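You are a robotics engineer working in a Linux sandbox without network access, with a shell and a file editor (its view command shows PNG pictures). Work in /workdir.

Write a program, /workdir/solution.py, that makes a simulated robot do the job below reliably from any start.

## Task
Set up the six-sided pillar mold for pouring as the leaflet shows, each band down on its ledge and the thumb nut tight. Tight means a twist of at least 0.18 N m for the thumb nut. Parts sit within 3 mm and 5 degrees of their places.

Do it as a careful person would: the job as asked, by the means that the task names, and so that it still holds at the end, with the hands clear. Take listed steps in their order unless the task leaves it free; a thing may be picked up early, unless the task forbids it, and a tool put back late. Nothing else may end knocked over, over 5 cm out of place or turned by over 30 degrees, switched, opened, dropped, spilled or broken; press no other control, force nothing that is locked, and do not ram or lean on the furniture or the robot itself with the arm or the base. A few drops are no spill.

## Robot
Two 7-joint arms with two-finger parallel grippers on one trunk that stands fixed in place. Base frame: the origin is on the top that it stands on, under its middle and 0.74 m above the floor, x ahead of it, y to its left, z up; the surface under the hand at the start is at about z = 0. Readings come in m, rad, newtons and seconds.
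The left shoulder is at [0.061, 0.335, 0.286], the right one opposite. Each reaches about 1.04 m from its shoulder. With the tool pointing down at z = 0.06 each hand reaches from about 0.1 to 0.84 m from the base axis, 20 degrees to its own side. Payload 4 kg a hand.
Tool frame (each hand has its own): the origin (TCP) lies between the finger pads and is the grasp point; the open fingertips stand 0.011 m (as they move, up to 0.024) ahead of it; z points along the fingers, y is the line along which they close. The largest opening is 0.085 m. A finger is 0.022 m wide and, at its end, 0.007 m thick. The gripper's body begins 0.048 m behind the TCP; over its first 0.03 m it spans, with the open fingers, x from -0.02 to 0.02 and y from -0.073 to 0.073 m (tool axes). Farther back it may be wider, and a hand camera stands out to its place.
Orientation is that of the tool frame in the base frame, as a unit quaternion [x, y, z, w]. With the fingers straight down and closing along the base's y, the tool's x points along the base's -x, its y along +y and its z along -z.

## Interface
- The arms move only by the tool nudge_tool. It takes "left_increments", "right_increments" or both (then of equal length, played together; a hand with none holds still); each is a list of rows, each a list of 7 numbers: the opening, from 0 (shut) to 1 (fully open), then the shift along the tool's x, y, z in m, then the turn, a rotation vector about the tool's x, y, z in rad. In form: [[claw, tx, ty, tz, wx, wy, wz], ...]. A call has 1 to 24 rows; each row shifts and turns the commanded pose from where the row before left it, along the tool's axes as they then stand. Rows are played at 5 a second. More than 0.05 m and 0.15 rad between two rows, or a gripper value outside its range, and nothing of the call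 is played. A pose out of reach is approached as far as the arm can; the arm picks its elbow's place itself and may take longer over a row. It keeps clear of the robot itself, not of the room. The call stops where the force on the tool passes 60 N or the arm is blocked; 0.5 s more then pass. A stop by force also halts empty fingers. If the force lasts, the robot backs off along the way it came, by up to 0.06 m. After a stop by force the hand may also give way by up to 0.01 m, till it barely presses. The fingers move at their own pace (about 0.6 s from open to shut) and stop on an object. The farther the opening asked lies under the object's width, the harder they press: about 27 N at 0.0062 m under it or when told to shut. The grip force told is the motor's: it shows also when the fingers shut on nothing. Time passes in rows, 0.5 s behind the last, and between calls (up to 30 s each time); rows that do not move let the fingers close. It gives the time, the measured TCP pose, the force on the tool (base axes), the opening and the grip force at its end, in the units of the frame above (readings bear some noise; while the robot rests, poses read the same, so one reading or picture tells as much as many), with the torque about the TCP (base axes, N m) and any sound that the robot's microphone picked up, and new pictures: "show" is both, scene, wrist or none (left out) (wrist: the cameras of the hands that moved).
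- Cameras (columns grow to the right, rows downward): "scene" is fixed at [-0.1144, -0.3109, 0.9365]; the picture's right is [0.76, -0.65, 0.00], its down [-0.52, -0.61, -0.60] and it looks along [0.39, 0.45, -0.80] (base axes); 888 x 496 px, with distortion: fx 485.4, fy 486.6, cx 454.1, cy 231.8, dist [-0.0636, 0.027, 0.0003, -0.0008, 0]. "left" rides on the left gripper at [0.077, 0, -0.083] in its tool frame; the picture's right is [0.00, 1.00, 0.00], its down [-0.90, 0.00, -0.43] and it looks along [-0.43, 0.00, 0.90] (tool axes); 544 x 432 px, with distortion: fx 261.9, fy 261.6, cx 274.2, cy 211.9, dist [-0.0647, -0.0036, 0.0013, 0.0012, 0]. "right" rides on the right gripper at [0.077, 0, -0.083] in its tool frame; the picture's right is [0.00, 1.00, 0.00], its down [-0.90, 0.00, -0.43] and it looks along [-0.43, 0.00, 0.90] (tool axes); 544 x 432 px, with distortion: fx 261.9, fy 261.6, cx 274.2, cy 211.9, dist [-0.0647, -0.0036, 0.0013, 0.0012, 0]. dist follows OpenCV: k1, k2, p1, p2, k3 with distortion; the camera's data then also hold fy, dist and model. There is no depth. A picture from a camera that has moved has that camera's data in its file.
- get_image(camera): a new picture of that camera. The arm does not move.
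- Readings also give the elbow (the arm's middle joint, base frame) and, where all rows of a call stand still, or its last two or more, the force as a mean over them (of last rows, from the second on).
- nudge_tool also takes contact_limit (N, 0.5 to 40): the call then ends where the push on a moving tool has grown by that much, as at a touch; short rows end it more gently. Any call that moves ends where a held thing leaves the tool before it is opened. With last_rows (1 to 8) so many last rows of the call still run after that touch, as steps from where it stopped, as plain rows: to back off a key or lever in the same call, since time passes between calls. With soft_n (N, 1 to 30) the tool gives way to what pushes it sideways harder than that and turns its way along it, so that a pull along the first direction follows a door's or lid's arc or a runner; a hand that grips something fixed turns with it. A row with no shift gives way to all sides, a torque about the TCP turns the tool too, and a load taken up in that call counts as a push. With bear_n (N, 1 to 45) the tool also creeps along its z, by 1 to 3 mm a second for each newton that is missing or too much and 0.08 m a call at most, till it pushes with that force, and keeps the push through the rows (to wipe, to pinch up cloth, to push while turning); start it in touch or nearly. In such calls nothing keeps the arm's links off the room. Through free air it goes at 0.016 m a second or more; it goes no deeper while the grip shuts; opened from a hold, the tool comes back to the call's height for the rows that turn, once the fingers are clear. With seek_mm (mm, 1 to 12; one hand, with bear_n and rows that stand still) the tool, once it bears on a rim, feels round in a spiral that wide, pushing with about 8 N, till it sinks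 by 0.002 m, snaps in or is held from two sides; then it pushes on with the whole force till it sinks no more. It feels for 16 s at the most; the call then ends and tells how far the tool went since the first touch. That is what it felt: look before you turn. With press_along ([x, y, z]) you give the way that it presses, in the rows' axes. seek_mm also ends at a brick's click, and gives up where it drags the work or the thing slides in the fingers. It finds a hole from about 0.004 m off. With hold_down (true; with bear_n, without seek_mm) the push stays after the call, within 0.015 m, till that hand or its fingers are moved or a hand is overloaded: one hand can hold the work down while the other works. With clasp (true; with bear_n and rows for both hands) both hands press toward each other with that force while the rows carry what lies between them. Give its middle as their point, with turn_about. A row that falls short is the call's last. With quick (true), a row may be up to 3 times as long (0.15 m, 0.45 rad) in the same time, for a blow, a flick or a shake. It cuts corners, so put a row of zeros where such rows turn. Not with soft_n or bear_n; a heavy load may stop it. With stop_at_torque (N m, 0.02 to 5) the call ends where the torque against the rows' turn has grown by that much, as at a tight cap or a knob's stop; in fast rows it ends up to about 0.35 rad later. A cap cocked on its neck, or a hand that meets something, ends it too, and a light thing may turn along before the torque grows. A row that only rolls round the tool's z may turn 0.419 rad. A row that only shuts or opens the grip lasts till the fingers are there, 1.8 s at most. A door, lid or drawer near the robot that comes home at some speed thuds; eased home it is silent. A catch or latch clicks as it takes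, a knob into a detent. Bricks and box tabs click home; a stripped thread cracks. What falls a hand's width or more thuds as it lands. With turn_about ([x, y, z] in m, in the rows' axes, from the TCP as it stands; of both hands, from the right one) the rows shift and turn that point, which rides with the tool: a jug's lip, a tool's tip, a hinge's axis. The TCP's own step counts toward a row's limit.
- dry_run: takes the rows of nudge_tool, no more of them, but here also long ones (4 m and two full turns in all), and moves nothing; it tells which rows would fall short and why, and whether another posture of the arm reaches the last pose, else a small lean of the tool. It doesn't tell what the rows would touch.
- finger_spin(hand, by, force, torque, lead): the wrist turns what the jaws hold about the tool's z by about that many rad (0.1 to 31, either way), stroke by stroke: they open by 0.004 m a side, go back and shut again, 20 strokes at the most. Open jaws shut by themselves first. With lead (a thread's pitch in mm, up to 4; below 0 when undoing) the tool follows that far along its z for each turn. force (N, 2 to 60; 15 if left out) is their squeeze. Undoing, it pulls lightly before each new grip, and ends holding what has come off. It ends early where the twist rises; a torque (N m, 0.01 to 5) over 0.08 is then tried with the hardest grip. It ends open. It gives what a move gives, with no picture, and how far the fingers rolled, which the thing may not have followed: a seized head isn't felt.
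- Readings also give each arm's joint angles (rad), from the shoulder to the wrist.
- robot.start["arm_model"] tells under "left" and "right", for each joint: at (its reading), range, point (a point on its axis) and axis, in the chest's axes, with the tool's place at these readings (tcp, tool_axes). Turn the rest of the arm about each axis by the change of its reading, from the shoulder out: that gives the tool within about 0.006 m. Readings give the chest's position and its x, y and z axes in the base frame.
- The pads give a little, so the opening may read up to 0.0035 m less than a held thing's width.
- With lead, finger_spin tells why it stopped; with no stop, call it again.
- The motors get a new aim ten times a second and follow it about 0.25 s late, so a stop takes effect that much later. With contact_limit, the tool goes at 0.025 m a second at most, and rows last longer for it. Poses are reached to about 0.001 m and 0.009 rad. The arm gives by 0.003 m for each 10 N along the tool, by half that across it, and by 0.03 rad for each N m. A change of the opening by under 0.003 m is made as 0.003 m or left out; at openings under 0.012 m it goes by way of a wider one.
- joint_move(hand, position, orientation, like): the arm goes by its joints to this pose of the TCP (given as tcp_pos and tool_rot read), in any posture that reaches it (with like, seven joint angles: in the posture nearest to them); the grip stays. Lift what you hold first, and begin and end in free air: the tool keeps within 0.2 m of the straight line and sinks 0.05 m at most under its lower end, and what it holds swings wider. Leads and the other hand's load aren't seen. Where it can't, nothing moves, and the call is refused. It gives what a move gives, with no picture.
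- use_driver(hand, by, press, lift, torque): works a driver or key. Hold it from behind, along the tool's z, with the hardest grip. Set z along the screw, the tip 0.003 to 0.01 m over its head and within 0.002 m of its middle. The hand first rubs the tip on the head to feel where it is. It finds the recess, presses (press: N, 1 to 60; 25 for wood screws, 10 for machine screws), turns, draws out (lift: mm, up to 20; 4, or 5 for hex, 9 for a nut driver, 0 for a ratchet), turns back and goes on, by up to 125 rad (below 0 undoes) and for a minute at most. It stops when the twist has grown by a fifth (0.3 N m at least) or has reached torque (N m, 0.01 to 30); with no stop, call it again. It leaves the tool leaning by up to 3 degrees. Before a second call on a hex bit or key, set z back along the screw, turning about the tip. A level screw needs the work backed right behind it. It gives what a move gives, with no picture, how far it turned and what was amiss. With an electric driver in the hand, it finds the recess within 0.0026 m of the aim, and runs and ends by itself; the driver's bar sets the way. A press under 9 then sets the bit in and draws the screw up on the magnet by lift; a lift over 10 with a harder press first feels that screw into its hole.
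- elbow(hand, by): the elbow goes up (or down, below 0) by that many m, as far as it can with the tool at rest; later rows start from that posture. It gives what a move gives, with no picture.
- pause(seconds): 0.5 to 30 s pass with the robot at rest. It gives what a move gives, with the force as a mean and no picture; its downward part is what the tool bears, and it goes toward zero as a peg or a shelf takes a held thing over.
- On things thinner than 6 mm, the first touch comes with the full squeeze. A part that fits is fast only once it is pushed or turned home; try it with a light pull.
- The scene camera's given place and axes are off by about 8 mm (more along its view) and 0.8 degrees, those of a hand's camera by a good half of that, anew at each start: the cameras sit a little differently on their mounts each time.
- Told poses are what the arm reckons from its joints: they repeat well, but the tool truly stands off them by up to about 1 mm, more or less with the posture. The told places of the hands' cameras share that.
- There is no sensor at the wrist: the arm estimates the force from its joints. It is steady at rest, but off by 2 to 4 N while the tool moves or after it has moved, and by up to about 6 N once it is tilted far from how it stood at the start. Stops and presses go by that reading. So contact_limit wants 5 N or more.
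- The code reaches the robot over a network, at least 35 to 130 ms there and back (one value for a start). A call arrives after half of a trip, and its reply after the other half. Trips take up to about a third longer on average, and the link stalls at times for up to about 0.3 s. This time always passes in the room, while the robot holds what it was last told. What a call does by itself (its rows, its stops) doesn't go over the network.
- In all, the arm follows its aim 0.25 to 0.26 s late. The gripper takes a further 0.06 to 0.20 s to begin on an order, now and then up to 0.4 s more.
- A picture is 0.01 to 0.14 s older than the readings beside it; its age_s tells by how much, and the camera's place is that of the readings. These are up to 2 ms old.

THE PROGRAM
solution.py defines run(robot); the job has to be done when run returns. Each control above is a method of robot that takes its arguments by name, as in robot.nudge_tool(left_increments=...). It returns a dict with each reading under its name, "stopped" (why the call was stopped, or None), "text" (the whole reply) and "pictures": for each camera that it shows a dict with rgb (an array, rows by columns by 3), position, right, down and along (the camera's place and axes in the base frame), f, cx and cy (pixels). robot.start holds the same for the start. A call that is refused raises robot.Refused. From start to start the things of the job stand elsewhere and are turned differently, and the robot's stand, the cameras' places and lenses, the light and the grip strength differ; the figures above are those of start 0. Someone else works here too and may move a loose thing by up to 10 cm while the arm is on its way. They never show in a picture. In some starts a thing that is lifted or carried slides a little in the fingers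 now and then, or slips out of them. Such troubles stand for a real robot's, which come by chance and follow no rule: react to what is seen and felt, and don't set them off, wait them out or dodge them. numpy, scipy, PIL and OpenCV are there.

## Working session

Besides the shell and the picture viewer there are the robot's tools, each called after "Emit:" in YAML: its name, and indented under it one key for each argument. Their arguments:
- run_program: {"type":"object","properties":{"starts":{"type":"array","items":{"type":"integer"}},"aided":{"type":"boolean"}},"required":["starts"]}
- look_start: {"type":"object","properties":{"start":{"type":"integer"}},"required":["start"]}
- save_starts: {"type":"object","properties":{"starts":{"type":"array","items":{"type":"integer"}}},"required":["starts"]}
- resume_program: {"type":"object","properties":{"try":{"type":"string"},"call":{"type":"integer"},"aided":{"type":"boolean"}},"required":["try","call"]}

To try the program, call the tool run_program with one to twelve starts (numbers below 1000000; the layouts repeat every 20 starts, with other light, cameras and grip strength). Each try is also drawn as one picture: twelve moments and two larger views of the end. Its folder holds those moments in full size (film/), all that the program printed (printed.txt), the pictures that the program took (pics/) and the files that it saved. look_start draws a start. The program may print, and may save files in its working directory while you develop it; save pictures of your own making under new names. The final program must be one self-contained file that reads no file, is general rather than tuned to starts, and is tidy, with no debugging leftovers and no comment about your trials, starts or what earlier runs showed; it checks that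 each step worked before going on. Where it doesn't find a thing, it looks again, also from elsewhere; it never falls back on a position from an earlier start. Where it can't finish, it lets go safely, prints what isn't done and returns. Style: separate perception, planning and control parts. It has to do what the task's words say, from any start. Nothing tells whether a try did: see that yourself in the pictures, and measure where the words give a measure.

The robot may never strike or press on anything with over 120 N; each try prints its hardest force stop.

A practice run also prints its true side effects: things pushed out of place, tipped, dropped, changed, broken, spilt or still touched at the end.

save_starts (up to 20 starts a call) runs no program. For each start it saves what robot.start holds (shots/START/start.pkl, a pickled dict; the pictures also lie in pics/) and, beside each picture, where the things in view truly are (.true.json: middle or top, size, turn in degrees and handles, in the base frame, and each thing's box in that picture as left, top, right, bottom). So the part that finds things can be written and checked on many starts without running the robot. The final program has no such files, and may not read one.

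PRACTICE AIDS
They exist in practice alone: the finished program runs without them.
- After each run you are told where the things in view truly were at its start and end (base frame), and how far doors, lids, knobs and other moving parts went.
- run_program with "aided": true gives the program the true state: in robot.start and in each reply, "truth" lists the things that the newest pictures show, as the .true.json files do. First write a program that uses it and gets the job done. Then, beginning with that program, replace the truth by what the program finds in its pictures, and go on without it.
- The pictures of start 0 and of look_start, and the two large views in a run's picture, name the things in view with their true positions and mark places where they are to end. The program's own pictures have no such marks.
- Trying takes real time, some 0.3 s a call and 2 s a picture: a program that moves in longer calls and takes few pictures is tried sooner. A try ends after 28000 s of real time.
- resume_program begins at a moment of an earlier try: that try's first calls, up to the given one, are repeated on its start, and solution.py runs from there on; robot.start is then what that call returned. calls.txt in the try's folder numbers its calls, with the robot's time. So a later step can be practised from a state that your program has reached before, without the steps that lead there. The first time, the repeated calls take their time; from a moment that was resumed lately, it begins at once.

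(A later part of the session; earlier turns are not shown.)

```bash
cd /workdir; cat src/00_head.py src/10_geom.py src/20_models.py
```

```text
"""Assembles the six-sided pillar mold as its leaflet shows.

Order: wick pin into the foot, seal over the pin, both halves, wide band, narrow band,
centering cap, thumb nut. Sections: geometry, models, perception, planning, control.
Lengths are in metres, poses are 4x4 matrices in the base frame unless named otherwise.
"""
import itertools
from contextlib import contextmanager
from dataclasses import dataclass, field, replace
from functools import cached_property, lru_cache

import cv2
import numpy as np
from scipy import ndimage
from scipy.spatial import ConvexHull
from scipy.spatial.transform import Rotation

# ======================================================================================
# Geometry
# ======================================================================================

UP = np.array([0.0, 0.0, 1.0])
SIXTH = np.pi / 3
MM = 0.001
DEG = np.pi / 180
FINGERS_DOWN = np.diag([1.0, -1.0, -1.0, 1.0])


def norm(v):
    return np.linalg.norm(v, axis=-1)


def dot(a, b):
    return np.sum(a * b, axis=-1)


def unit(v):
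    return v / np.maximum(norm(v), 1e-12)[..., None]


def wrap(angle, period=2 * np.pi):
    return (angle + period / 2) % period - period / 2


def pose(position=(0, 0, 0), rotvec=(0, 0, 0)):
    T = np.eye(4)
    T[:3, :3] = cv2.Rodrigues(np.asarray(rotvec, float))[0]
    T[:3, 3] = position
    return T


def shift(x=0.0, y=0.0, z=0.0):
    return pose((x, y, z))


def turn(yaw):
    return pose(rotvec=(0, 0, yaw))


def tool_pose(position, yaw, tilt=0.0, roll=0.0):
    """Yaw is the camera's side of the hand; tilt leans the hand to that side."""
    return pose(position) @ turn(yaw) @ pose(rotvec=(roll, 0, 0)) @ pose(rotvec=(0, tilt, 0)) @ FINGERS_DOWN


def tool_angles(T):
    """The (yaw, tilt, roll) of tool_pose."""
    yaw, roll, tilt = Rotation.from_matrix((T @ FINGERS_DOWN)[:3, :3]).as_euler("ZXY")
    return np.array([yaw, tilt, roll])


def inverse(T):
    inv = np.eye(4)
    inv[:3, :3] = T[:3, :3].T
    inv[:3, 3] = -T[:3, :3].T @ T[:3, 3]
    return inv


def apply(T, points):
    """Moves points by a pose, or by each of a stack of poses."""
    return np.asarray(points) @ np.swapaxes(T[..., :3, :3], -1, -2) + (T[:, None, :3, 3] if T.ndim == 3 else T[:3, 3])


def rotvec_of(R):
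    return Rotation.from_matrix(R[:3, :3]).as_rotvec()


def yaw_of(T):
    return np.arctan2(T[1, 0] - T[0, 1], T[0, 0] + T[1, 1])


def lean_of(T):
    return np.arccos(np.clip(T[2, 2], -1, 1))


def gap(A, B):
    """Distance and angle between two poses."""
    return norm(A[:3, 3] - B[:3, 3]), norm(rotvec_of(A[:3, :3].T @ B[:3, :3]))


def blend(A, B, t):
    T = A @ pose(rotvec=t * rotvec_of(A[:3, :3].T @ B[:3, :3]))
    T[:3, 3] = (1 - t) * A[:3, 3] + t * B[:3, 3]
    return T


def line(A, B, step=0.04, turn_step=0.13):
    """Evenly spaced poses from just after A up to B."""
    distance, angle = gap(A, B)
    count = max(1, int(np.ceil(max(distance / step, angle / turn_step))))
    return [blend(A, B, (i + 1) / count) for i in range(count)]


class Solid:
    """A faceted shape: triangles that hide things, and edges that show in pictures.

    An edge is a row of (start, end, normal of one face, normal of the other). Sharp edges
    show whenever one of their faces does; smooth ones only as outline.
    """

    def __init__(self, triangles=(), edges=(), smooth=()):
        self.triangles = np.reshape(triangles, (-1, 3, 3))
        self.edges = np.reshape(edges, (-1, 4, 3))
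        self.smooth = np.asarray(smooth, bool)

    @property
    def middle(self):
        return (self.triangles.min(axis=(0, 1)) + self.triangles.max(axis=(0, 1))) / 2

    def __add__(self, other):
        return Solid(np.concatenate([self.triangles, other.triangles]),
                     np.concatenate([self.edges, other.edges]),
                     np.concatenate([self.smooth, other.smooth]))

    def moved(self, T):
        edges = np.concatenate([apply(T, self.edges[:, :2]), self.edges[:, 2:] @ T[:3, :3].T], 1)
        return Solid(apply(T, self.triangles), edges, self.smooth)

    def sample(self, spacing):
        """Points along the edges, and the edge of each."""
        counts = np.ceil(norm(self.edges[:, 1] - self.edges[:, 0]) / spacing).astype(int)
        index = np.repeat(np.arange(len(counts)), counts)
        along = (np.arange(len(index)) - (np.cumsum(counts) - counts)[index] + 0.5) / counts[index]
        start, end = self.edges[index, 0], self.edges[index, 1]
        return start + along[:, None] * (end - start), index

    def lying(self, down):
        """The pose, over the origin, in which it lies on the face of its hull that looks about this way."""
        faces = ConvexHull(self.triangles.reshape(-1, 3)).equations
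        depths = -(faces[:, :3] @ self.middle + faces[:, 3])
        face = np.argmax(faces[:, :3] @ down / depths)
        normal = faces[face, :3]
        axis = np.cross(normal, -UP) if abs(normal[2]) < 0.999 else np.array([1.0, 0.0, 0.0])
        return pose((0, 0, depths[face]), unit(axis) * np.arccos(np.clip(-normal[2], -1, 1))) @ shift(*-self.middle)

    def plain(self):
        """The same shape as a mere occluder."""
        return Solid(self.triangles)


def loft(profile_mm, sides=6, count=None):
    """Sweeps a closed (apothem, height) profile round z, clockwise seen with the axis at left."""
    profile = np.array(profile_mm, float) * MM
    count = count or sides
    angles = 2 * np.pi / sides * np.arange(count + 1)
    stretch = 1 / np.cos(np.pi / sides) if sides <= 8 else 1.0
    ring = [np.stack([r * stretch * np.cos(angles), r * stretch * np.sin(angles), np.full(count + 1, z)], 1)
            for r, z in profile]

    def normal(i, k):
        dr, dz = profile[(i + 1) % len(profile)] - profile[i % len(profile)]
        a = 2 * np.pi / sides * (k + 0.5)
        return unit([-dz * np.cos(a), -dz * np.sin(a), dr])

    triangles, edges, smooth = [], [], []
    for i, (r, z) in enumerate(profile):
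        j = (i + 1) % len(profile)
        if r == 0 and profile[j, 0] == 0:
            continue
        for k in range(count):
            if r > 0:
                triangles.append([ring[i][k], ring[j][k], ring[i][k + 1]])
                edges.append([ring[i][k], ring[i][k + 1], normal(i - 1, k), normal(i, k)])
                smooth.append(False)
            if profile[j, 0] > 0:
                triangles.append([ring[j][k], ring[j][k + 1], ring[i][k + 1]])
        for k in range(count + (count < sides)):
            faces = [normal(i, k - 1), normal(i, k)]
            if count < sides and k in (0, count):
                faces[k > 0] = np.array([0.0, -1.0, 0.0])
            elif z == profile[j, 1]:
                continue
            edges.append([ring[i][k], ring[j][k], *faces])
            smooth.append(sides > 8)
    return Solid(triangles, edges, smooth)


def slab(low, high):
    """A box between two corners."""
    low, high = np.array(low, float), np.array(high, float)
    cube = loft([(0, 500), (500, 500), (500, -500), (0, -500)], 4).moved(turn(np.pi / 4))
    cube.triangles = cube.triangles * (high - low) + (high + low) / 2
    cube.edges[:, :2] = cube.edges[:, :2] * (high - low) + (high + low) / 2
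    return cube


@dataclass
class Block:
    """An obstacle: a rectangle grown by a radius, between two heights along its own z."""

    T: np.ndarray
    half_x: float
    half_y: float
    radius: float
    low: float
    high: float

    def moved(self, T):
        return Block(T @ self.T, self.half_x, self.half_y, self.radius, self.low, self.high)

    def distance(self, points):
        local = (points - self.T[:3, 3]) @ self.T[:3, :3]
        x, y = np.abs(local[..., 0]) - self.half_x, np.abs(local[..., 1]) - self.half_y
        side = np.hypot(np.maximum(x, 0), np.maximum(y, 0)) + np.minimum(np.maximum(x, y), 0) - self.radius
        end = np.maximum(self.low - local[..., 2], local[..., 2] - self.high)
        return np.hypot(np.maximum(side, 0), np.maximum(end, 0)) + np.minimum(np.maximum(side, end), 0)


def post(radius, high, low=0.0, x=0.0, y=0.0):
    return Block(shift(x, y), 0.0, 0.0, radius, low, high)


def rod(start, end, radius):
    """A block round the line between two points."""
    line = np.asarray(end) - start
    length = norm(line)
    aim = unit(np.cross(UP, line)) * np.arccos(line[2] / length)
    return Block(pose(start, aim), 0.0, 0.0, radius, -radius, length + radius)


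# ======================================================================================
# Models of the parts and of the robot
# ======================================================================================


OPEN = 0.085
SIDE = np.array([0.0, 1.0, 0.0])


@dataclass(eq=False)
class Hold:
    """Where the pads take a part, in its frame. Only a true hold is exact enough for putting it in."""

    point: np.ndarray
    closing: np.ndarray
    width: float
    true: bool = True
    squeeze: float = OPEN   # how far under the width the fingers are sent

    @property
    def grip_opening(self):
        return max(0.0, self.width - self.squeeze)

    @property
    def least_opening(self):
        """The fingers are empty if they read less."""
        return max(0.4 * self.width, self.width - 0.009, self.grip_opening + 0.0007)

    @property
    def let_go_opening(self):
        return min(OPEN, 1.2 * self.width + 0.01)


@dataclass(eq=False)
class Kind:
    """A kind of thing. Its frame lies under its axis; a corner of its hexagon points along x."""

    name: str
    solid: Solid
    blocks: list
    tint: tuple                 # colour beside the table's: log of red/green, blue/green, brightness
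    clarity: float              # the share of its outline that has to show in a picture
    period: float = SIXTH       # the turn about z that leaves it looking the same
    downs: tuple = (SIDE, UP)   # what may face the table once it has fallen
    holds: list = field(default_factory=list)
    most_tilt: float = 25 * DEG     # of the hand that puts it in
    seat: float = 0.0           # height of its underside in the finished mold,
    entry: float = 0.0          # where it first meets the mold,
    release: float = 0.0        # and where the hand lets go of it
    push: float = 12.0          # the force at which lowering it ends
    slack: float = 0.005        # how far over the release height that may be
    tolerance: float = 0.0025   # how far over its seat the cameras may then see it

    @cached_property
    def rests(self):
        """The ways in which it stays on a table, upright first."""
        return [np.eye(4)] + [self.solid.lying(down) for down in self.downs]

    @property
    def twins(self):
        """The turns that leave it looking the same."""
        return [turn(yaw) for yaw in np.arange(0, 6.2, self.period or SIXTH / 2)]


def level(angle):
    return np.array([np.cos(angle), np.sin(angle), 0.0])


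def across_flats(height, width, count=3):
    return [Hold(height * UP, level(SIXTH / 2 + np.pi / count * k), width) for k in range(count)]


def across_corners(height, width, count=3):
    return [Hold(height * UP, level(SIXTH * k), width / np.cos(SIXTH / 2), true=False) for k in range(count)]


def on_wall(side, along=0.0):
    """The hold near the top of a half's middle wall (side 0) or of a side wall."""
    normal = level(np.pi / 2 + side * SIXTH)
    return Hold(0.0224 * normal + along * np.cross(UP, normal) + 0.101 * UP, normal, 0.003, true=not side)


def across_seam(height, width):
    """The hold on both edges of a half."""
    return Hold(np.array([0.0, 0.003, height]), level(0.0), width, true=False)


def band(outer):
    """A band; it is the same either way up."""
    inner = outer - 3.2
    return loft([(inner, 14.5), (inner + 0.8, 16), (outer, 16), (outer, 0), (inner + 0.8, 0), (inner, 1.5)])


LEAFLET_SLOPE = pose((0, -0.0965, 0.0), (np.arctan2(0.265, 0.193), 0, 0))

LEAFLET = Kind(
    "leaflet", slab((-0.21, 0, -0.001), (0.21, 0.327, 0.001)).moved(LEAFLET_SLOPE),
    [Block(LEAFLET_SLOPE @ shift(0, 0.164), 0.213, 0.166, 0.0, -0.06, 0.004),
     Block(shift(0, 0.03), 0.21, 0.07, 0.0, 0.0, 0.05),
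     Block(shift(0, 0.63), 2.0, 0.5, 0.0, 0.0, 0.14),
     Block(shift(0, 0.75), 2.0, 0.5, 0.0, 0.0, 0.36)],
    tint=(-0.06, 0.15, 0.28), clarity=0.15, period=2 * np.pi)
FOOT = Kind(
    "foot", loft([(0, 14), (24.4, 14), (24.4, 26), (26.3, 30), (31.2, 30), (31.2, 13), (62, 13), (62, 0), (0, 0)]),
    [post(0.072, 0.014), post(0.036, 0.030)],
    tint=(-0.20, 0.23, -0.30), clarity=0.30)
PIN = Kind(
    "wick pin",
    loft([(0, 3), (23.7, 3), (23.7, 0), (0, 0)]) + loft([(0, 128), (1.5, 128), (2.5, 126), (2.5, 3), (0, 3)], 24),
    [post(0.0274, 0.003), post(0.003, 0.128)],
    tint=(-0.07, 0.15, 0.15), clarity=0.30, downs=(SIDE,),
    holds=across_flats(0.090, 0.005, 6) + [Hold(0.05 * UP, level(SIXTH * k), 0.005, true=False) for k in range(3)],
    seat=0.014, entry=0.030, release=0.014)
SEAL = Kind(
    "seal",
    loft([(0, 24), (20.7, 24), (20.7, 3), (23.8, 3), (23.8, 0), (0, 0)]) + loft([(0, 24), (2.8, 24), (2.8, 0), (0, 0)], 24),
    [post(0.0274, 0.003), post(0.0238, 0.024)],
    tint=(0.62, -0.06, -0.52), clarity=0.38,
    holds=[replace(hold, squeeze=0.0052) for hold in across_flats(0.014, 0.0412) + across_corners(0.0145, 0.0412)],
    seat=0.017, entry=0.142, release=0.133, push=25.0)
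HALF = Kind(
    "mold half",
    loft([(21.1, 110), (22.9, 110), (24.1, 106.7), (24.1, 76), (26.3, 76), (26.3, 22), (29, 22), (29, 14), (24.1, 14),
          (24.1, 0), (21.1, 0)], 6, 3),
    [Block(turn(k * SIXTH) @ shift(0, 0.0224 + grow), 0.0138, 0.0015 + grow, 0.0, 0.0, top)
     for k in (-1, 0, 1) for grow, top in ((0.0, 0.110), (0.0023, 0.022))],
    tint=(0.0, -0.03, -0.30), clarity=0.17, period=2 * np.pi,
    downs=(SIDE, -SIDE, level(SIXTH / 2), level(np.pi - SIXTH / 2), UP),
    holds=[on_wall(0), on_wall(1, 0.004), on_wall(-1, -0.004), across_seam(0.095, 0.0552), across_seam(0.062, 0.0598)],
    most_tilt=4 * DEG, seat=0.020, entry=0.041, release=0.020, slack=0.0045, tolerance=0.0045)
WIDE_BAND = Kind(
    "wide band", band(29.85), [post(0.034, 0.016)],
    tint=(-0.36, 0.55, -0.62), clarity=0.42, downs=(SIDE,),
    holds=across_flats(0.0095, 0.059) + across_corners(0.008, 0.059),
    seat=0.042, entry=0.130, release=0.080)
NARROW_BAND = Kind(
    "narrow band", band(27.9), [post(0.032, 0.016)],
    tint=(0.46, -0.62, -0.51), clarity=0.42, downs=(SIDE,),
    holds=across_flats(0.0095, 0.0552) + across_corners(0.008, 0.0552),
    seat=0.096, entry=0.130, release=0.096)
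CAP = Kind(
    "centering cap",
    loft([(19.1, 15), (28.3, 15), (28.3, 0), (25.8, 0), (24.5, 10.3), (19.1, 10.3)])
    + loft([(2.9, 15), (8.6, 15), (8.6, 6), (2.9, 6)], 24),
    [post(0.0324, 0.015)],
    tint=(-0.05, 0.14, -0.74), clarity=0.30,
    holds=across_flats(0.009, 0.056) + across_corners(0.0075, 0.056),
    seat=0.1195, entry=0.142, release=0.1195)
NUT = Kind(
    "thumb nut", loft([(0, 20), (13, 20), (14, 19), (14, 8.5), (8.2, 8.5), (8.2, 0), (0, 0)], 24),
    [post(0.014, 0.020)],
    tint=(0.12, -0.52, -0.05), clarity=0.40, period=0.0,
    holds=across_flats(0.0135, 0.028, 6),
    most_tilt=4 * DEG, seat=0.135, entry=0.142, release=0.140, slack=0.0015)

ORDER = [PIN, SEAL, HALF, HALF, WIDE_BAND, NARROW_BAND, CAP, NUT]


@dataclass(eq=False)
class Thing:
    kind: Kind
    T: np.ndarray
    hold: Hold = None       # if it is held; T is then in the frame of the tool,
    origin: object = None   # and this is the same part where it lay before

    @property
    def held(self):
        return self.hold is not None

    @property
    def middle(self):
        return apply(self.T, self.kind.solid.middle)

    @property
    def top(self):
        return apply(self.T, self.kind.solid.triangles)[..., 2].max()

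    @property
    def blocks(self):
        return [block.moved(self.T) for block in self.kind.blocks]


PAD_HALF_WIDTH = 0.011
PAD_DEPTH = 0.008       # a hold's point lies this far behind the fingertips
CAMERA_MOUNT = pose((0.077, 0, -0.083), (0, -np.arctan2(0.43, 0.9028), 0)) @ turn(np.pi / 2)
MAST = [post(0.050, 0.10), Block(shift(-0.03), 0.102, 0.027, 0.0, 0.085, 0.13),
        Block(shift(-0.08), 0.08, 0.0, 0.022, 0.1, 1.0)]


def fingertip(opening):
    """How far the fingertips stand ahead of the TCP; they swing forward as they close."""
    return np.sqrt(0.0571 ** 2 - (opening / 2 - 0.0049) ** 2) - 0.032


def hand_solid(opening):
    """What of the hand may hide things from its own camera, in the tool frame."""
    y, tip = opening / 2, fingertip(opening)
    link = np.arctan2(y + 0.0077 - 0.0132, tip - 0.0445 + 0.0775)
    finger = (slab((-0.012, y - 0.0005, tip - 0.040), (0.012, y + 0.009, tip + 0.001))
              + slab((-0.014, y + 0.004, tip - 0.040), (0.014, y + 0.016, tip - 0.010))
              + slab((-0.015, y + 0.004, tip - 0.060), (0.015, y + 0.034, tip - 0.036))
              + slab((-0.021, -0.009, 0), (0.021, 0.009, 0.066)).moved(pose((0, 0.0132, -0.0775), (-link, 0, 0)))
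              + slab((-0.015, y + 0.02, -0.10), (0.015, 0.074, tip - 0.058)))
    return (finger + finger.moved(turn(np.pi)) + slab((-0.023, -0.04, -0.10), (0.023, 0.04, -0.048))).plain()


@lru_cache(64)
def hand_balls(opening):
    """Balls (x, y, z, radius) that fill the pads, and those that fill the rest of the hand."""
    y, tip = opening / 2, fingertip(opening)
    pad = [(x, y + 0.004, tip - back, 0.004) for x in (-0.0075, 0, 0.0075) for back in (0.0035, 0.010, 0.018)]
    links = [(x, y + 0.007, tip - back, 0.007) for x in (-0.006, 0.006) for back in (0.020, 0.032)]
    elbow = np.array([y + 0.023, tip - 0.050])
    for t in (0, 0.33, 0.67, 1):
        links.append((0, *((1 - t) * elbow + t * np.array([0.058, -0.080])), 0.013))
        knuckle = (1 - t) * np.array([y + 0.0077, tip - 0.0445]) + t * np.array([0.0132, -0.0775])
        links += [(x, *knuckle, 0.007) for x in (-0.013, 0.013)]
    body = [(x, y, -0.057, 0.009) for x in (-0.011, 0, 0.011) for y in (-0.012, 0, 0.012)]
    body += [(0, 0, -0.092, 0.037), (0, 0, -0.12, 0.042), (0.082, 0, -0.095, 0.030), (0.052, 0, -0.11, 0.022)]
    body += [(-0.058, y, -0.17, 0.024) for y in (-0.026, 0, 0.026)]
    body += [(0, 0, -back, 0.049) for back in (0.16, 0.2, 0.24, 0.28)]
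    mirror = np.array([1, -1, 1, 1])
    return np.concatenate([pad, pad * mirror]), np.concatenate([links, links * mirror, body])
```

```bash
cd /workdir; cat src/30_perception.py
```

```text
# ======================================================================================
# Perception
# ======================================================================================

OPPONENT = np.array([[1, 1, 1], [1, -1, 0], [1, 1, -2]], np.float32).T
SAMPLE_PX = 3.0


def gradients(channels):
    soft = cv2.GaussianBlur(channels, (0, 0), 0.7)
    return cv2.Sobel(soft, -1, 1, 0) / 8, cv2.Sobel(soft, -1, 0, 1) / 8


def edge_field(channels):
    """For each pixel, the doubled angle of its edge as a vector that saturates at length 1."""
    gx, gy = gradients(channels)
    total = np.ones((1, 3), np.float32)
    xx, xy, yy = (cv2.transform(product, total) for product in (gx * gx, gx * gy, gy * gy))
    return cv2.merge([xx - yy, 2 * xy]) / (xx + yy + 30)[..., None]


def doubled(tangent):
    """The vector that edge_field holds on a clear edge along this direction."""
    x, y = np.moveaxis(unit(tangent), -1, 0)
    return np.stack([y * y - x * x, -2 * x * y], -1)


def read(image, pixels, interpolation=cv2.INTER_LINEAR):
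    return cv2.remap(image, pixels.astype(np.float32), None, interpolation)


def hidden(points, triangles):
    """Which points lie behind a triangle, seen from the origin."""
    a, b, c = np.moveaxis(triangles, 1, 0)
    normal = np.cross(b - a, c - a)
    facing = dot(normal, a) < 0
    a, b, c, normal = a[facing], b[facing], c[facing], normal[facing]
    within = np.all([points @ np.cross(p, q).T <= 0 for p, q in ((a, b), (b, c), (c, a))], axis=0)
    depth = dot(normal, a) / np.minimum(points @ normal.T, -1e-18)
    return np.any(within & (depth < 1 - 0.4 * MM / norm(points)[:, None]), axis=1)


def showing(solid, points, index, hiders=()):
    """Which edge points of a solid show from the origin."""
    facing = dot(solid.edges[index, 2:], points[:, None]) < 0
    shows = np.where(solid.smooth[index], facing[:, 0] != facing[:, 1], facing.any(axis=1))
    shows[shows] = ~hidden(points[shows], np.concatenate([solid.triangles, *hiders]))
    return shows


@dataclass(eq=False)
class Mount:
    """Where a camera truly sits on its hand."""

    T: np.ndarray = field(default_factory=CAMERA_MOUNT.copy)


class Picture:
    """A picture of a hand's camera. T is the tool's pose when it was taken."""

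    def __init__(self, data, tool, mount, opening, load=None):
        self.T = self.told = tool
        self.mount, self.hand, self.load = mount, hand_solid(opening), load
        self.focal = np.array([data["f"], data.get("fy", data["f"])])
        self.centre = np.array([data["cx"], data["cy"]])
        self.distortion = data.get("dist", np.zeros(5))
        self.rgb = data["rgb"].astype(np.float32)
        self.size = np.array(self.rgb.shape[1::-1])
        channels = self.rgb @ OPPONENT
        grain = np.median(np.hypot(*gradients(channels))[:self.size[1] // 2], axis=(0, 1))
        self.channels = channels / np.maximum(grain, 0.2)
        self.edges = edge_field(self.channels)

    def to_camera(self, held=False):
        """From the base frame, or for a held thing from the tool frame, to the camera's."""
        return inverse(self.mount.T if held else self.T @ self.mount.T)

    def project(self, points):
        k1, k2, p1, p2 = self.distortion[:4]
        depth = np.maximum(points[..., 2], 1e-4)
        x, y = np.clip(points[..., 0] / depth, -4, 4), np.clip(points[..., 1] / depth, -4, 4)
        r2 = np.minimum(x * x + y * y, 3.0)
        radial = 1 + k1 * r2 + k2 * r2 * r2
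        return np.stack([x * radial + 2 * p1 * x * y + p2 * (r2 + 2 * x * x),
                         y * radial + p1 * (r2 + 2 * y * y) + 2 * p2 * x * y], -1) * self.focal + self.centre

    def frames(self, pixels):
        return np.all((pixels > 4) & (pixels < self.size - 5), axis=-1)

    def triangles(self, thing):
        return apply(self.to_camera(thing.held) @ thing.T, thing.kind.solid.triangles)

    def hiders(self, things=(), but=None):
        """The triangles of things, of the hand and of its load, in the camera's frame."""
        shapes = [self.triangles(thing) for thing in [*things, self.load] if thing not in (None, but)]
        return shapes + [apply(self.to_camera(True), self.hand.triangles)]

    def mask(self, shapes):
        mask = np.zeros(self.rgb.shape[:2], np.uint8)
        triangles = np.concatenate(shapes)
        for corners in self.project(triangles[triangles[..., 2].max(axis=1) > 0.02]):
            cv2.fillConvexPoly(mask, np.round(corners * 16).astype(np.int32), 1, shift=4)
        return mask

    def paleness(self):
        """For each pixel, 1 where it is clearly less yellow than the table and -1 where it is not."""
        light, _, yellow = cv2.split(cv2.blur(self.rgb, (3, 3)) @ OPPONENT)
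        yellow /= light + 12
        return np.clip((np.percentile(yellow[:self.size[1] // 2], 70) - yellow - 0.07) / 0.03, -1, 1).astype(np.float32)

    def tint(self, thing):
        """A thing's colour beside that of what lies round it, or None if it hardly shows."""
        clear, inside = self.mask(self.hiders()) == 0, self.mask([self.triangles(thing)])
        beside = cv2.dilate(inside, np.ones((31, 31), np.uint8)) > cv2.dilate(inside, np.ones((7, 7), np.uint8))
        pixels = [self.rgb[(region > 0) & clear] for region in (inside, beside)]
        if min(map(len, pixels)) < 60:
            return None
        red, green, blue = np.subtract(*[np.log(np.median(p, axis=0) + 4) for p in pixels])
        return np.array([red - green, blue - green, green])


class Sighting:
    """The edges of one thing that one picture should show."""

    def __init__(self, picture, thing, others=()):
        self.picture, self.thing = picture, thing
        solid, C = thing.kind.solid, self.frame()
        spacing = SAMPLE_PX * max(norm(apply(C, solid.middle)), 0.08) / picture.focal[0]
        points, index = solid.sample(spacing)
        framed = picture.frames(picture.project(apply(C, points)))
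        points, index = points[framed], index[framed]
        shows = showing(solid.moved(C), apply(C, points), index, picture.hiders(others, thing))
        lines = solid.edges[index[shows], 1] - solid.edges[index[shows], 0]
        self.points, self.steps = points[shows], lines / np.ceil(norm(lines) / spacing)[:, None]
        self.weights = np.minimum(norm(self.pixels(C)[1]) / SAMPLE_PX, 1)

    def frame(self):
        return self.picture.to_camera(self.thing.held) @ self.thing.T

    def pixels(self, frames):
        """Where the points fall in the picture, and which way their edges run."""
        at = self.picture.project(apply(frames, self.points))
        return at, self.picture.project(apply(frames, self.points + self.steps)) - at

    def support(self, poses):
        """For each pose of the thing, how much of its outline falls on edges of the picture."""
        at, tangent = self.pixels(self.picture.to_camera(self.thing.held) @ poses)
        return dot(read(self.picture.edges, at), doubled(tangent)) @ self.weights

    def match(self, radius):
        """Normals, distances along them to the nearest clear edges, and the trust in each."""
        at, tangent = self.pixels(self.frame())
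        along = unit(tangent)
        normal = along[:, ::-1] * (-1, 1)
        reach = np.arange(-radius - 1, radius + 1.01, 0.5)
        rays = at[:, None] + reach[:, None] * normal[:, None]
        profile = np.mean([read(self.picture.channels, rays + aside * along[:, None], cv2.INTER_CUBIC)
                           for aside in (-1.5, -0.5, 0.5, 1.5)], axis=0)
        slope = norm(profile[:, 2:] - profile[:, :-2])
        before, here, after = slope[:, :-2], slope[:, 1:-1], slope[:, 2:]
        merit = (here > before) * (here >= after) * np.sqrt(here) * np.exp(-1.4 * (reach[2:-2] / radius) ** 2)
        best = np.arange(len(at)), merit.argmax(axis=1)
        before, here, after = before[best], here[best], after[best]
        miss = reach[2:-2][best[1]] + 0.25 * (before - after) / np.minimum(before - 2 * here + after, -1e-6)
        trust = (merit[best] > 0) * here ** 2 / (here ** 2 + 100) * self.weights
        return normal, np.where(trust > 0, miss, 0), trust


def sight(pictures, thing, others=()):
    return [s for s in (Sighting(picture, thing, others) for picture in pictures) if s.weights.sum() > 8]


def agreement(sightings, poses=None):
    """How well the pictures bear a thing out at its pose, or at each of these, from 0 to 1."""
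    if poses is None:
        return agreement(sightings, sightings[0].thing.T[None])[0] if sightings else 0.0
    return sum(s.support(poses) for s in sightings) / (20 + sum(s.weights.sum() for s in sightings))


class Freedom:
    """Lets a fit shift and turn its owner's pose about a pivot, by about the spread (mm, degrees)."""

    def __init__(self, owner, spread, pivot=None, prior=None):
        self.owner = owner
        self.spread = np.maximum(spread, 1e-3) * np.repeat([MM, DEG], 3)
        self.prior = owner.T if prior is None else prior
        self.pivot = shift(*self.prior[:3, 3]) if pivot is None else pivot

    def offset(self):
        D = inverse(self.pivot) @ self.owner.T @ inverse(self.prior) @ self.pivot
        return np.concatenate([D[:3, 3], rotvec_of(D)])

    def posed(self, offsets):
        D = np.tile(np.eye(4), (len(offsets), 1, 1))
        D[:, :3, :3], D[:, :3, 3] = Rotation.from_rotvec(offsets[:, 3:]).as_matrix(), offsets[:, :3]
        return self.pivot @ D @ (inverse(self.pivot) @ self.prior)

    def sweep(self, sightings, steps, counts):
        """Moves the owner to the best pose on a grid of offsets."""
        if sightings:
            axes = [step * np.arange(-count, count + 1) for step, count in zip(steps, counts)]
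            grid = np.array(list(itertools.product(*axes))) * np.repeat([MM, DEG], 3)
            poses = self.posed(self.offset() + grid)
            scores = np.concatenate([agreement(sightings, poses[i:i + 1000]) for i in range(0, len(poses), 1000)])
            self.owner.T = poses[np.argmax(scores)]


def wobble(picture):
    """The freedom of a picture's pose, which the arm knows only so well."""
    return Freedom(picture, (0.5, 0.5, 0.4, 0.08, 0.08, 0.08), picture.told, picture.told)


def refine(sightings, freedoms, radii=(2.5, 2, 1.5, 1.5)):
    """Moves the free poses until the outlines lie on the pictures' edges (Gauss-Newton)."""
    slots = {id(freedom.owner): i for i, freedom in enumerate(freedoms)}
    stiffness = 1 / np.concatenate([freedom.spread for freedom in freedoms]) ** 2
    for radius in radii:
        offsets = np.concatenate([freedom.offset() for freedom in freedoms])
        H, pull = np.diag(stiffness), -stiffness * offsets
        for s in sightings:
            picture, held = s.picture, s.thing.held
            normal, miss, trust = s.match(radius)
            trust = trust / (1 + (miss / (0.35 * radius)) ** 2) ** 2 / 0.6 ** 2
            X = apply(s.frame(), s.points)
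            slope = np.stack([dot(picture.project(X + 1e-5 * axis) - picture.project(X), normal) / 1e-5
                              for axis in np.eye(3)], 1)
            links = [(s.thing, held, 1), (picture.mount, True, -1)] + [(picture, False, -1)] * (not held)
            J, columns = [], []
            for owner, on_tool, sign in links:
                if id(owner) in slots:
                    i = slots[id(owner)]
                    F = picture.to_camera(on_tool) @ freedoms[i].pivot @ shift(*offsets[6 * i:6 * i + 3])
                    local = sign * slope @ F[:3, :3]
                    J += [local, np.cross(apply(inverse(F), X), local)]
                    columns += range(6 * i, 6 * i + 6)
            J = np.concatenate(J, 1)
            H[np.ix_(columns, columns)] += J.T @ (J * trust[:, None])
            pull[columns] += J.T @ (trust * miss)
        offsets += np.linalg.solve(H, pull)
        for freedom, offset in zip(freedoms, offsets.reshape(-1, 1, 6)):
            freedom.owner.T = freedom.posed(offset)[0]


class TopView:
    """Several pictures laid over each other on level planes: their edges and their paleness.

    A level edge of a thing falls on one line in all pictures only on the plane of its height.
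    """

    def __init__(self, pictures, area, cell, hiders=()):
        self.pictures, self.cell = pictures, cell
        self.grid = np.stack(np.meshgrid(*[np.arange(low, high, cell) for low, high in zip(*area)]), -1)
        self.layers, self.images = {}, []
        for picture in pictures:
            clear = cv2.erode(1 - picture.mask(picture.hiders(hiders)), np.ones((7, 7), np.uint8), borderValue=0)
            pixel = (picture.T @ picture.mount.T)[2, 3] / picture.focal[0]
            blur = 0.3 * cell / pixel
            self.images.append((cv2.GaussianBlur(picture.channels, (0, 0), blur),
                                cv2.GaussianBlur(picture.paleness(), (0, 0), blur), clear.astype(np.float32)))

    def layer(self, level):
        if level not in self.layers:
            points = np.pad(self.grid, ((0, 0), (0, 0), (0, 1)), constant_values=2 * self.cell * level)
            total, count = 0.0, 0.5
            for picture, images in zip(self.pictures, self.images):
                pixels = picture.project(apply(picture.to_camera(), points).astype(np.float32))
                channels, paleness, clear = (read(image, pixels) for image in images)
                seen = (clear[..., None] > 0.99).astype(np.float32)
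                total, count = total + seen * cv2.merge([edge_field(channels), paleness]), count + seen
            self.layers[level] = cv2.split(total / count)
        return self.layers[level]

    def peaks(self, points, wanted, period, count):
        """The best places for a pattern: points, and for each yaw what the layers should hold at them."""
        levels = np.round(points[:, 2] / (2 * self.cell)).astype(int)
        radius = int(norm(points[:, :2]).max() / self.cell) + 2
        best, best_yaw = np.full(self.grid.shape[:2], -np.inf), np.zeros(self.grid.shape[:2])
        for yaw in np.linspace(0, period, int(period * radius / 2) + 1, endpoint=False):
            cells = np.round(apply(turn(yaw), points)[:, :2] / self.cell).astype(int) + radius
            score = 0.0
            for level, (channel, values) in itertools.product(set(levels), wanted(yaw).items()):
                kernel = np.zeros((2 * radius + 1,) * 2, np.float32)
                np.add.at(kernel, tuple(cells[levels == level].T[::-1]), values[levels == level])
                score += cv2.filter2D(self.layer(level)[channel], -1, kernel, borderType=cv2.BORDER_CONSTANT)
            best_yaw[score > best] = yaw
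            best = np.maximum(best, score)
        peaks = np.argwhere((best == ndimage.maximum_filter(best, 7)) & (best > 0))
        peaks = peaks[np.argsort(-best[tuple(peaks.T)])[:count]]
        return [shift(*self.grid[row, column]) @ turn(best_yaw[row, column]) for row, column in peaks]

    def places_of(self, kind, rest, count):
        """The likeliest poses of a kind that stands or lies on the table as rest says."""
        solid = kind.solid.moved(rest)
        points, index = solid.sample(self.cell)
        lines = unit(solid.edges[index, 1] - solid.edges[index, 0])
        eyes = [turn(a) @ shift(0.18, 0, -0.42) for a in np.arange(8) * np.pi / 4]
        weights = np.mean([showing(solid.moved(E), apply(E, points), index) for E in eyes], axis=0)
        level = (weights > 0) & (np.abs(lines[:, 2]) < 0.3)

        def wanted(yaw):
            return dict(enumerate(doubled(apply(turn(yaw), lines[level])[:, :2]).T * weights[level]))

        period = kind.period if abs(rest[2, 2]) > 0.99 else 2 * np.pi
        return [T @ rest for T in self.peaks(points[level], wanted, period, count)]

    def places_of_leaflet(self, count):
        """The likeliest poses of a pale slope with bare table before it and beside it."""
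        face = np.array(list(itertools.product(np.linspace(-0.2, 0.2, 21), np.linspace(0.01, 0.2, 8), [0])))
        beside = np.array(list(itertools.product((-0.24, -0.22, 0.22, 0.24), np.linspace(0, 0.1, 8), [0])))
        before = np.array(list(itertools.product(np.linspace(-0.2, 0.2, 21), (-0.11, -0.13), [0])))
        points = np.concatenate([apply(LEAFLET_SLOPE, face), apply(LEAFLET_SLOPE, beside), before])
        signs = np.where(np.arange(len(points)) < len(face), 1.0, -2.0)
        return self.peaks(points, lambda yaw: {2: signs}, 2 * np.pi, count)
```

```bash
cd /workdir; cat src/35_scene.py
```

```text
def nearby(point, radius):
    return point[:2] - radius, point[:2] + radius


class Scene:
    """What is known of the table: the leaflet, the foot, the parts built into it and the loose ones."""

    TABLE = ((-0.08, -0.62), (0.96, 0.62))

    def __init__(self):
        self.mounts = {"left": Mount(), "right": Mount()}
        self.calibrated = False
        self.leaflet = self.foot = None
        self.foot_yaw = 0.0
        self.built = []     # their poses are in the foot's frame
        self.loose = []
        self.fallen = set() # the kinds that may no longer stand upright

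    @property
    def mold(self):
        return [self.foot] + [Thing(part.kind, self.foot.T @ part.T) for part in self.built] if self.foot else []

    @property
    def screens(self):
        return [self.leaflet] if self.leaflet else []

    @property
    def things(self):
        return self.screens + self.mold + self.loose

    @property
    def pin_tip(self):
        """In the foot's frame."""
        return apply(self.built[0].T, (0, 0, 0.128))

    def loose_of(self, kind):
        return [thing for thing in self.loose if thing.kind is kind]

    @contextmanager
    def supposing(self, gone, thing):
        """For a while, one loose part is replaced by another."""
        loose, self.loose = self.loose, [other for other in self.loose if other is not gone] + [thing]
        yield thing
        self.loose = loose

    def others(self, thing):
        """Whatever is near enough to hide some of a thing."""
        return [other for other in self.things if other is not thing
                and (other is self.leaflet or norm(other.middle - thing.middle) < 0.17)]

    def fit(self, pictures, thing, span):
        """Fits a thing on the table to the pictures, moving it by up to span (mm). Returns its sightings."""
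        others = self.others(thing)
        size = norm(np.ptp(thing.kind.solid.triangles, axis=(0, 1))[:2])
        freedom = Freedom(thing, (span, span, 0, 0, 0, 10), shift(*thing.middle))
        step = max(1.0, span / 6)
        counts = (round(span / step),) * 2 + (0, 0, 0, 4)
        freedom.sweep(sight(pictures, thing, others), (step, step, 0, 0, 0, step * 2 * MM / size / DEG), counts)
        sightings = sight(pictures, thing, others)
        refine(sightings, [freedom])
        return sightings

    def weigh(self, pictures, thing, span):
        """Fits a thing, and tells how well its outline and its colour show: enough from 1 on."""
        sightings = self.fit(pictures, thing, span)
        tints = [tint for tint in (s.picture.tint(thing) for s in sightings) if tint is not None]
        if not tints:
            return 0.0
        leeway = 0.08 + 0.45 * norm(thing.kind.tint[:2])
        off = (np.median(tints, axis=0) - thing.kind.tint) / (leeway, leeway, 0.7)
        return agreement(sightings) / thing.kind.clarity / (1 + (norm(off) / 1.3) ** 4)

    def overlaps(self, thing):
        points = apply(thing.T, thing.kind.solid.sample(0.01)[0])
        return any(norm((other.middle - thing.middle)[:2]) < 0.026
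                   or any(np.mean(block.distance(points) < -3 * MM) > 0.1 for block in other.blocks)
                   for other in self.others(thing))

    def best_of(self, pictures, kind, places, span=4.0):
        """The thing at the place where the pictures show it best, or None."""
        things = [thing for thing in (Thing(kind, T) for T in places) if not self.overlaps(thing)]
        merits = [self.weigh(pictures, thing, span) * (not self.overlaps(thing)) for thing in things]
        return things[np.argmax(merits)] if things and max(merits) >= 1 else None

    def find_leaflet(self, pictures):
        places = TopView(pictures, self.TABLE, 0.008).places_of_leaflet(3)
        self.leaflet = self.best_of(pictures, LEAFLET, places, 24)

    def forget_foot(self):
        if self.foot:
            self.foot_yaw, self.foot = yaw_of(self.foot.T), None

    def find_foot(self, pictures):
        """Finds the foot anew; what is built into it keeps about the turn that it had."""
        self.forget_foot()
        for T in TopView(pictures, self.TABLE, 0.005, self.screens).places_of(FOOT, np.eye(4), 3):
            clearest = sorted(pictures, key=lambda picture: -Sighting(picture, Thing(FOOT, T)).weights.sum())
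            for picture in clearest[:4]:
                self.foot = self.foot or self.best_of([picture], FOOT, [T], 12)
        if self.foot:
            self.foot.T = self.foot.T @ turn(SIXTH * round((self.foot_yaw - yaw_of(self.foot.T)) / SIXTH))

    def calibrate(self, pictures):
        """Finds how the cameras sit on the hands, from how the foot and the parts show in many pictures."""
        usable = []
        for picture in pictures:
            seen = Thing(FOOT, self.foot.T)
            sightings = sight([picture], seen, self.screens)
            Freedom(seen, np.ones(6)).sweep(sightings, (1.5, 1.5, 0, 0, 0, 2), (13, 13, 0, 0, 0, 1))
            if agreement(sightings) > FOOT.clarity:
                picture.T = shift(*self.foot.T[:3, 3] - seen.T[:3, 3]) @ picture.T
                usable.append(picture)
        self.adjust(usable, [self.foot], (3, 3, 2.5, 2))
        self.adjust(usable, [self.foot])
        self.calibrated = True

    def adjust(self, pictures, things, radii=(2, 1.5, 1.5)):
        """Fits things, the cameras' mounts and the pictures' poses all together."""
        freedoms = [Freedom(thing, (20, 20, 0, 0, 0, 10)) for thing in things] + [wobble(p) for p in pictures]
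        freedoms += [Freedom(mount, (4, 4, 6, 0.5, 0.5, 0.5), CAMERA_MOUNT, CAMERA_MOUNT)
                     for mount in self.mounts.values()]
        refine([s for thing in things for s in sight(pictures, thing, self.others(thing))], freedoms, radii)

    def find_parts(self, pictures, kinds, area=TABLE):
        """Adds a loose part of each kind, the clearest kinds first. Returns the parts that were found."""
        view, known = TopView(pictures, area, 0.002, self.screens), len(self.loose)
        for kind in sorted(kinds, key=lambda kind: -kind.clarity):
            places = view.places_of(kind, np.eye(4), 16 if kind is HALF else 6)
            thing = None if kind in self.fallen else self.best_of(pictures, kind, places)
            if not thing and self.fallen:
                thing = self.best_of(pictures, kind, places + [T for rest in kind.rests[1:]
                                                              for T in view.places_of(kind, rest, 4)])
            self.loose += [thing] if thing else []
        return self.loose[known:]

    def settle_pose(self, pictures, thing):
        """Lets a fallen part lean as the pictures show it, if they show that clearly."""
        level, others = thing.T, self.others(thing)
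        merit = agreement(sight(pictures, thing, others))
        for radii in ((5, 4, 3, 3), (2.5, 2, 1.5, 1.5)):
            refine(sight(pictures, thing, others), [Freedom(thing, (4, 4, 4, 6, 6, 6), shift(*thing.middle))], radii)
        if agreement(sight(pictures, thing, others)) < merit + 0.06:
            thing.T = level

    def drop_strays(self, pictures, point, radius):
        """Takes the loose parts round a point that no longer show at their places off the list. Returns their kinds."""
        strays = [thing for thing in self.loose
                  if norm((thing.middle - point)[:2]) < radius and not self.still_there(pictures, thing, 1.0)]
        self.loose = [thing for thing in self.loose if thing not in strays]
        return [thing.kind for thing in strays]

    def track(self, pictures, thing):
        """Updates the pose of a thing whose outline still shows at its place."""
        before = thing.T
        if agreement(self.fit(pictures, thing, 6)) < 1.15 * thing.kind.clarity:
            thing.T = before
        return thing.T is not before

    def still_there(self, pictures, thing, margin):
        """Whether a thing's outline shows at its place, by a margin over the least that would do."""
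        before = thing.T
        merit = agreement(self.fit(pictures, thing, 3))
        thing.T = before
        return merit >= margin * thing.kind.clarity

    def look_for(self, pictures, thing):
        """Updates the pose of a loose part that shows at its place or near it."""
        if self.still_there(pictures, thing, 1.5):
            return self.track(pictures, thing)
        self.loose.remove(thing)
        view = TopView(pictures, nearby(thing.middle, 0.16), 0.002, self.screens)
        rest = shift(*-thing.T[:2, 3]) @ thing.T if thing.T[2, 2] > 0.99 else shift(*-thing.middle[:2]) @ thing.T
        found = self.best_of(pictures, thing.kind, [thing.T] + view.places_of(thing.kind, rest, 5))
        self.loose.append(thing)
        if found:
            thing.T = found.T
        return bool(found)

    def check_round(self, picture, thing):
        """Follows the loose parts near a thing that are no longer where they were."""
        for other in [other for other in self.loose if other is not thing and norm(other.middle - thing.middle) < 0.25]:
            if not self.still_there([picture], other, 1.0):
                self.look_for([picture], other)

    def track_load(self, picture, load):
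        """Updates how a part sits between the fingers, if it still shows there."""
        before, pivot = load.T, shift(z=fingertip(load.hold.width) - PAD_DEPTH)
        refine(sight([picture], load), [Freedom(load, (2, 0.5, 1, 0.7, 4, 1.5), pivot)])
        for _ in range(3):
            steady, merit = load.T, agreement(sight([picture], load))
            freedom = Freedom(load, np.ones(6), pivot)
            freedom.sweep(sight([picture], load), (1, 0, 1.5, 0, 1.5, 0), (6, 0, 8, 0, 12, 0))
            freedom.sweep(sight([picture], load), (0.3, 0.3, 0.5, 0, 0.4, 0), (2, 2, 2, 0, 2, 0))
            refine(sight([picture], load), [Freedom(load, (4, 0.5, 6, 0.7, 6, 3), pivot)], (2.5,) * 3 + (1.5,) * 4)
            if agreement(sight([picture], load)) < merit + 0.045 + 0.005 * gap(steady, load.T)[1] / DEG:
                load.T = steady
                break
        if agreement(sight([picture], load)) < 0.8 * load.kind.clarity:
            load.T = before
        return load.T is not before

    def find_on_mold(self, pictures, kind, seat):
        """A part on the mold's axis, at its seat or above it, as the pictures show it best; or None."""
        self.track(pictures, self.foot)
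        others, best, best_merit = self.others(self.foot) + [self.foot], None, 0.7 * kind.clarity
        for rise in np.arange(0, kind.entry - kind.seat + 0.005, 0.008):
            part = Thing(kind, self.foot.T @ shift(z=rise) @ seat)
            freedom = Freedom(part, (1, 1, 5, 2, 2, 4), shift(*part.T[:3, 3]))
            freedom.sweep(sight(pictures, part, others), (0, 0, 1, 0, 0, 3), (0, 0, 4, 0, 0, 2))
            refine(sight(pictures, part, others), [freedom])
            merit = agreement(sight(pictures, part, others))
            if merit > best_merit:
                best, best_merit = part, merit
        return best
```

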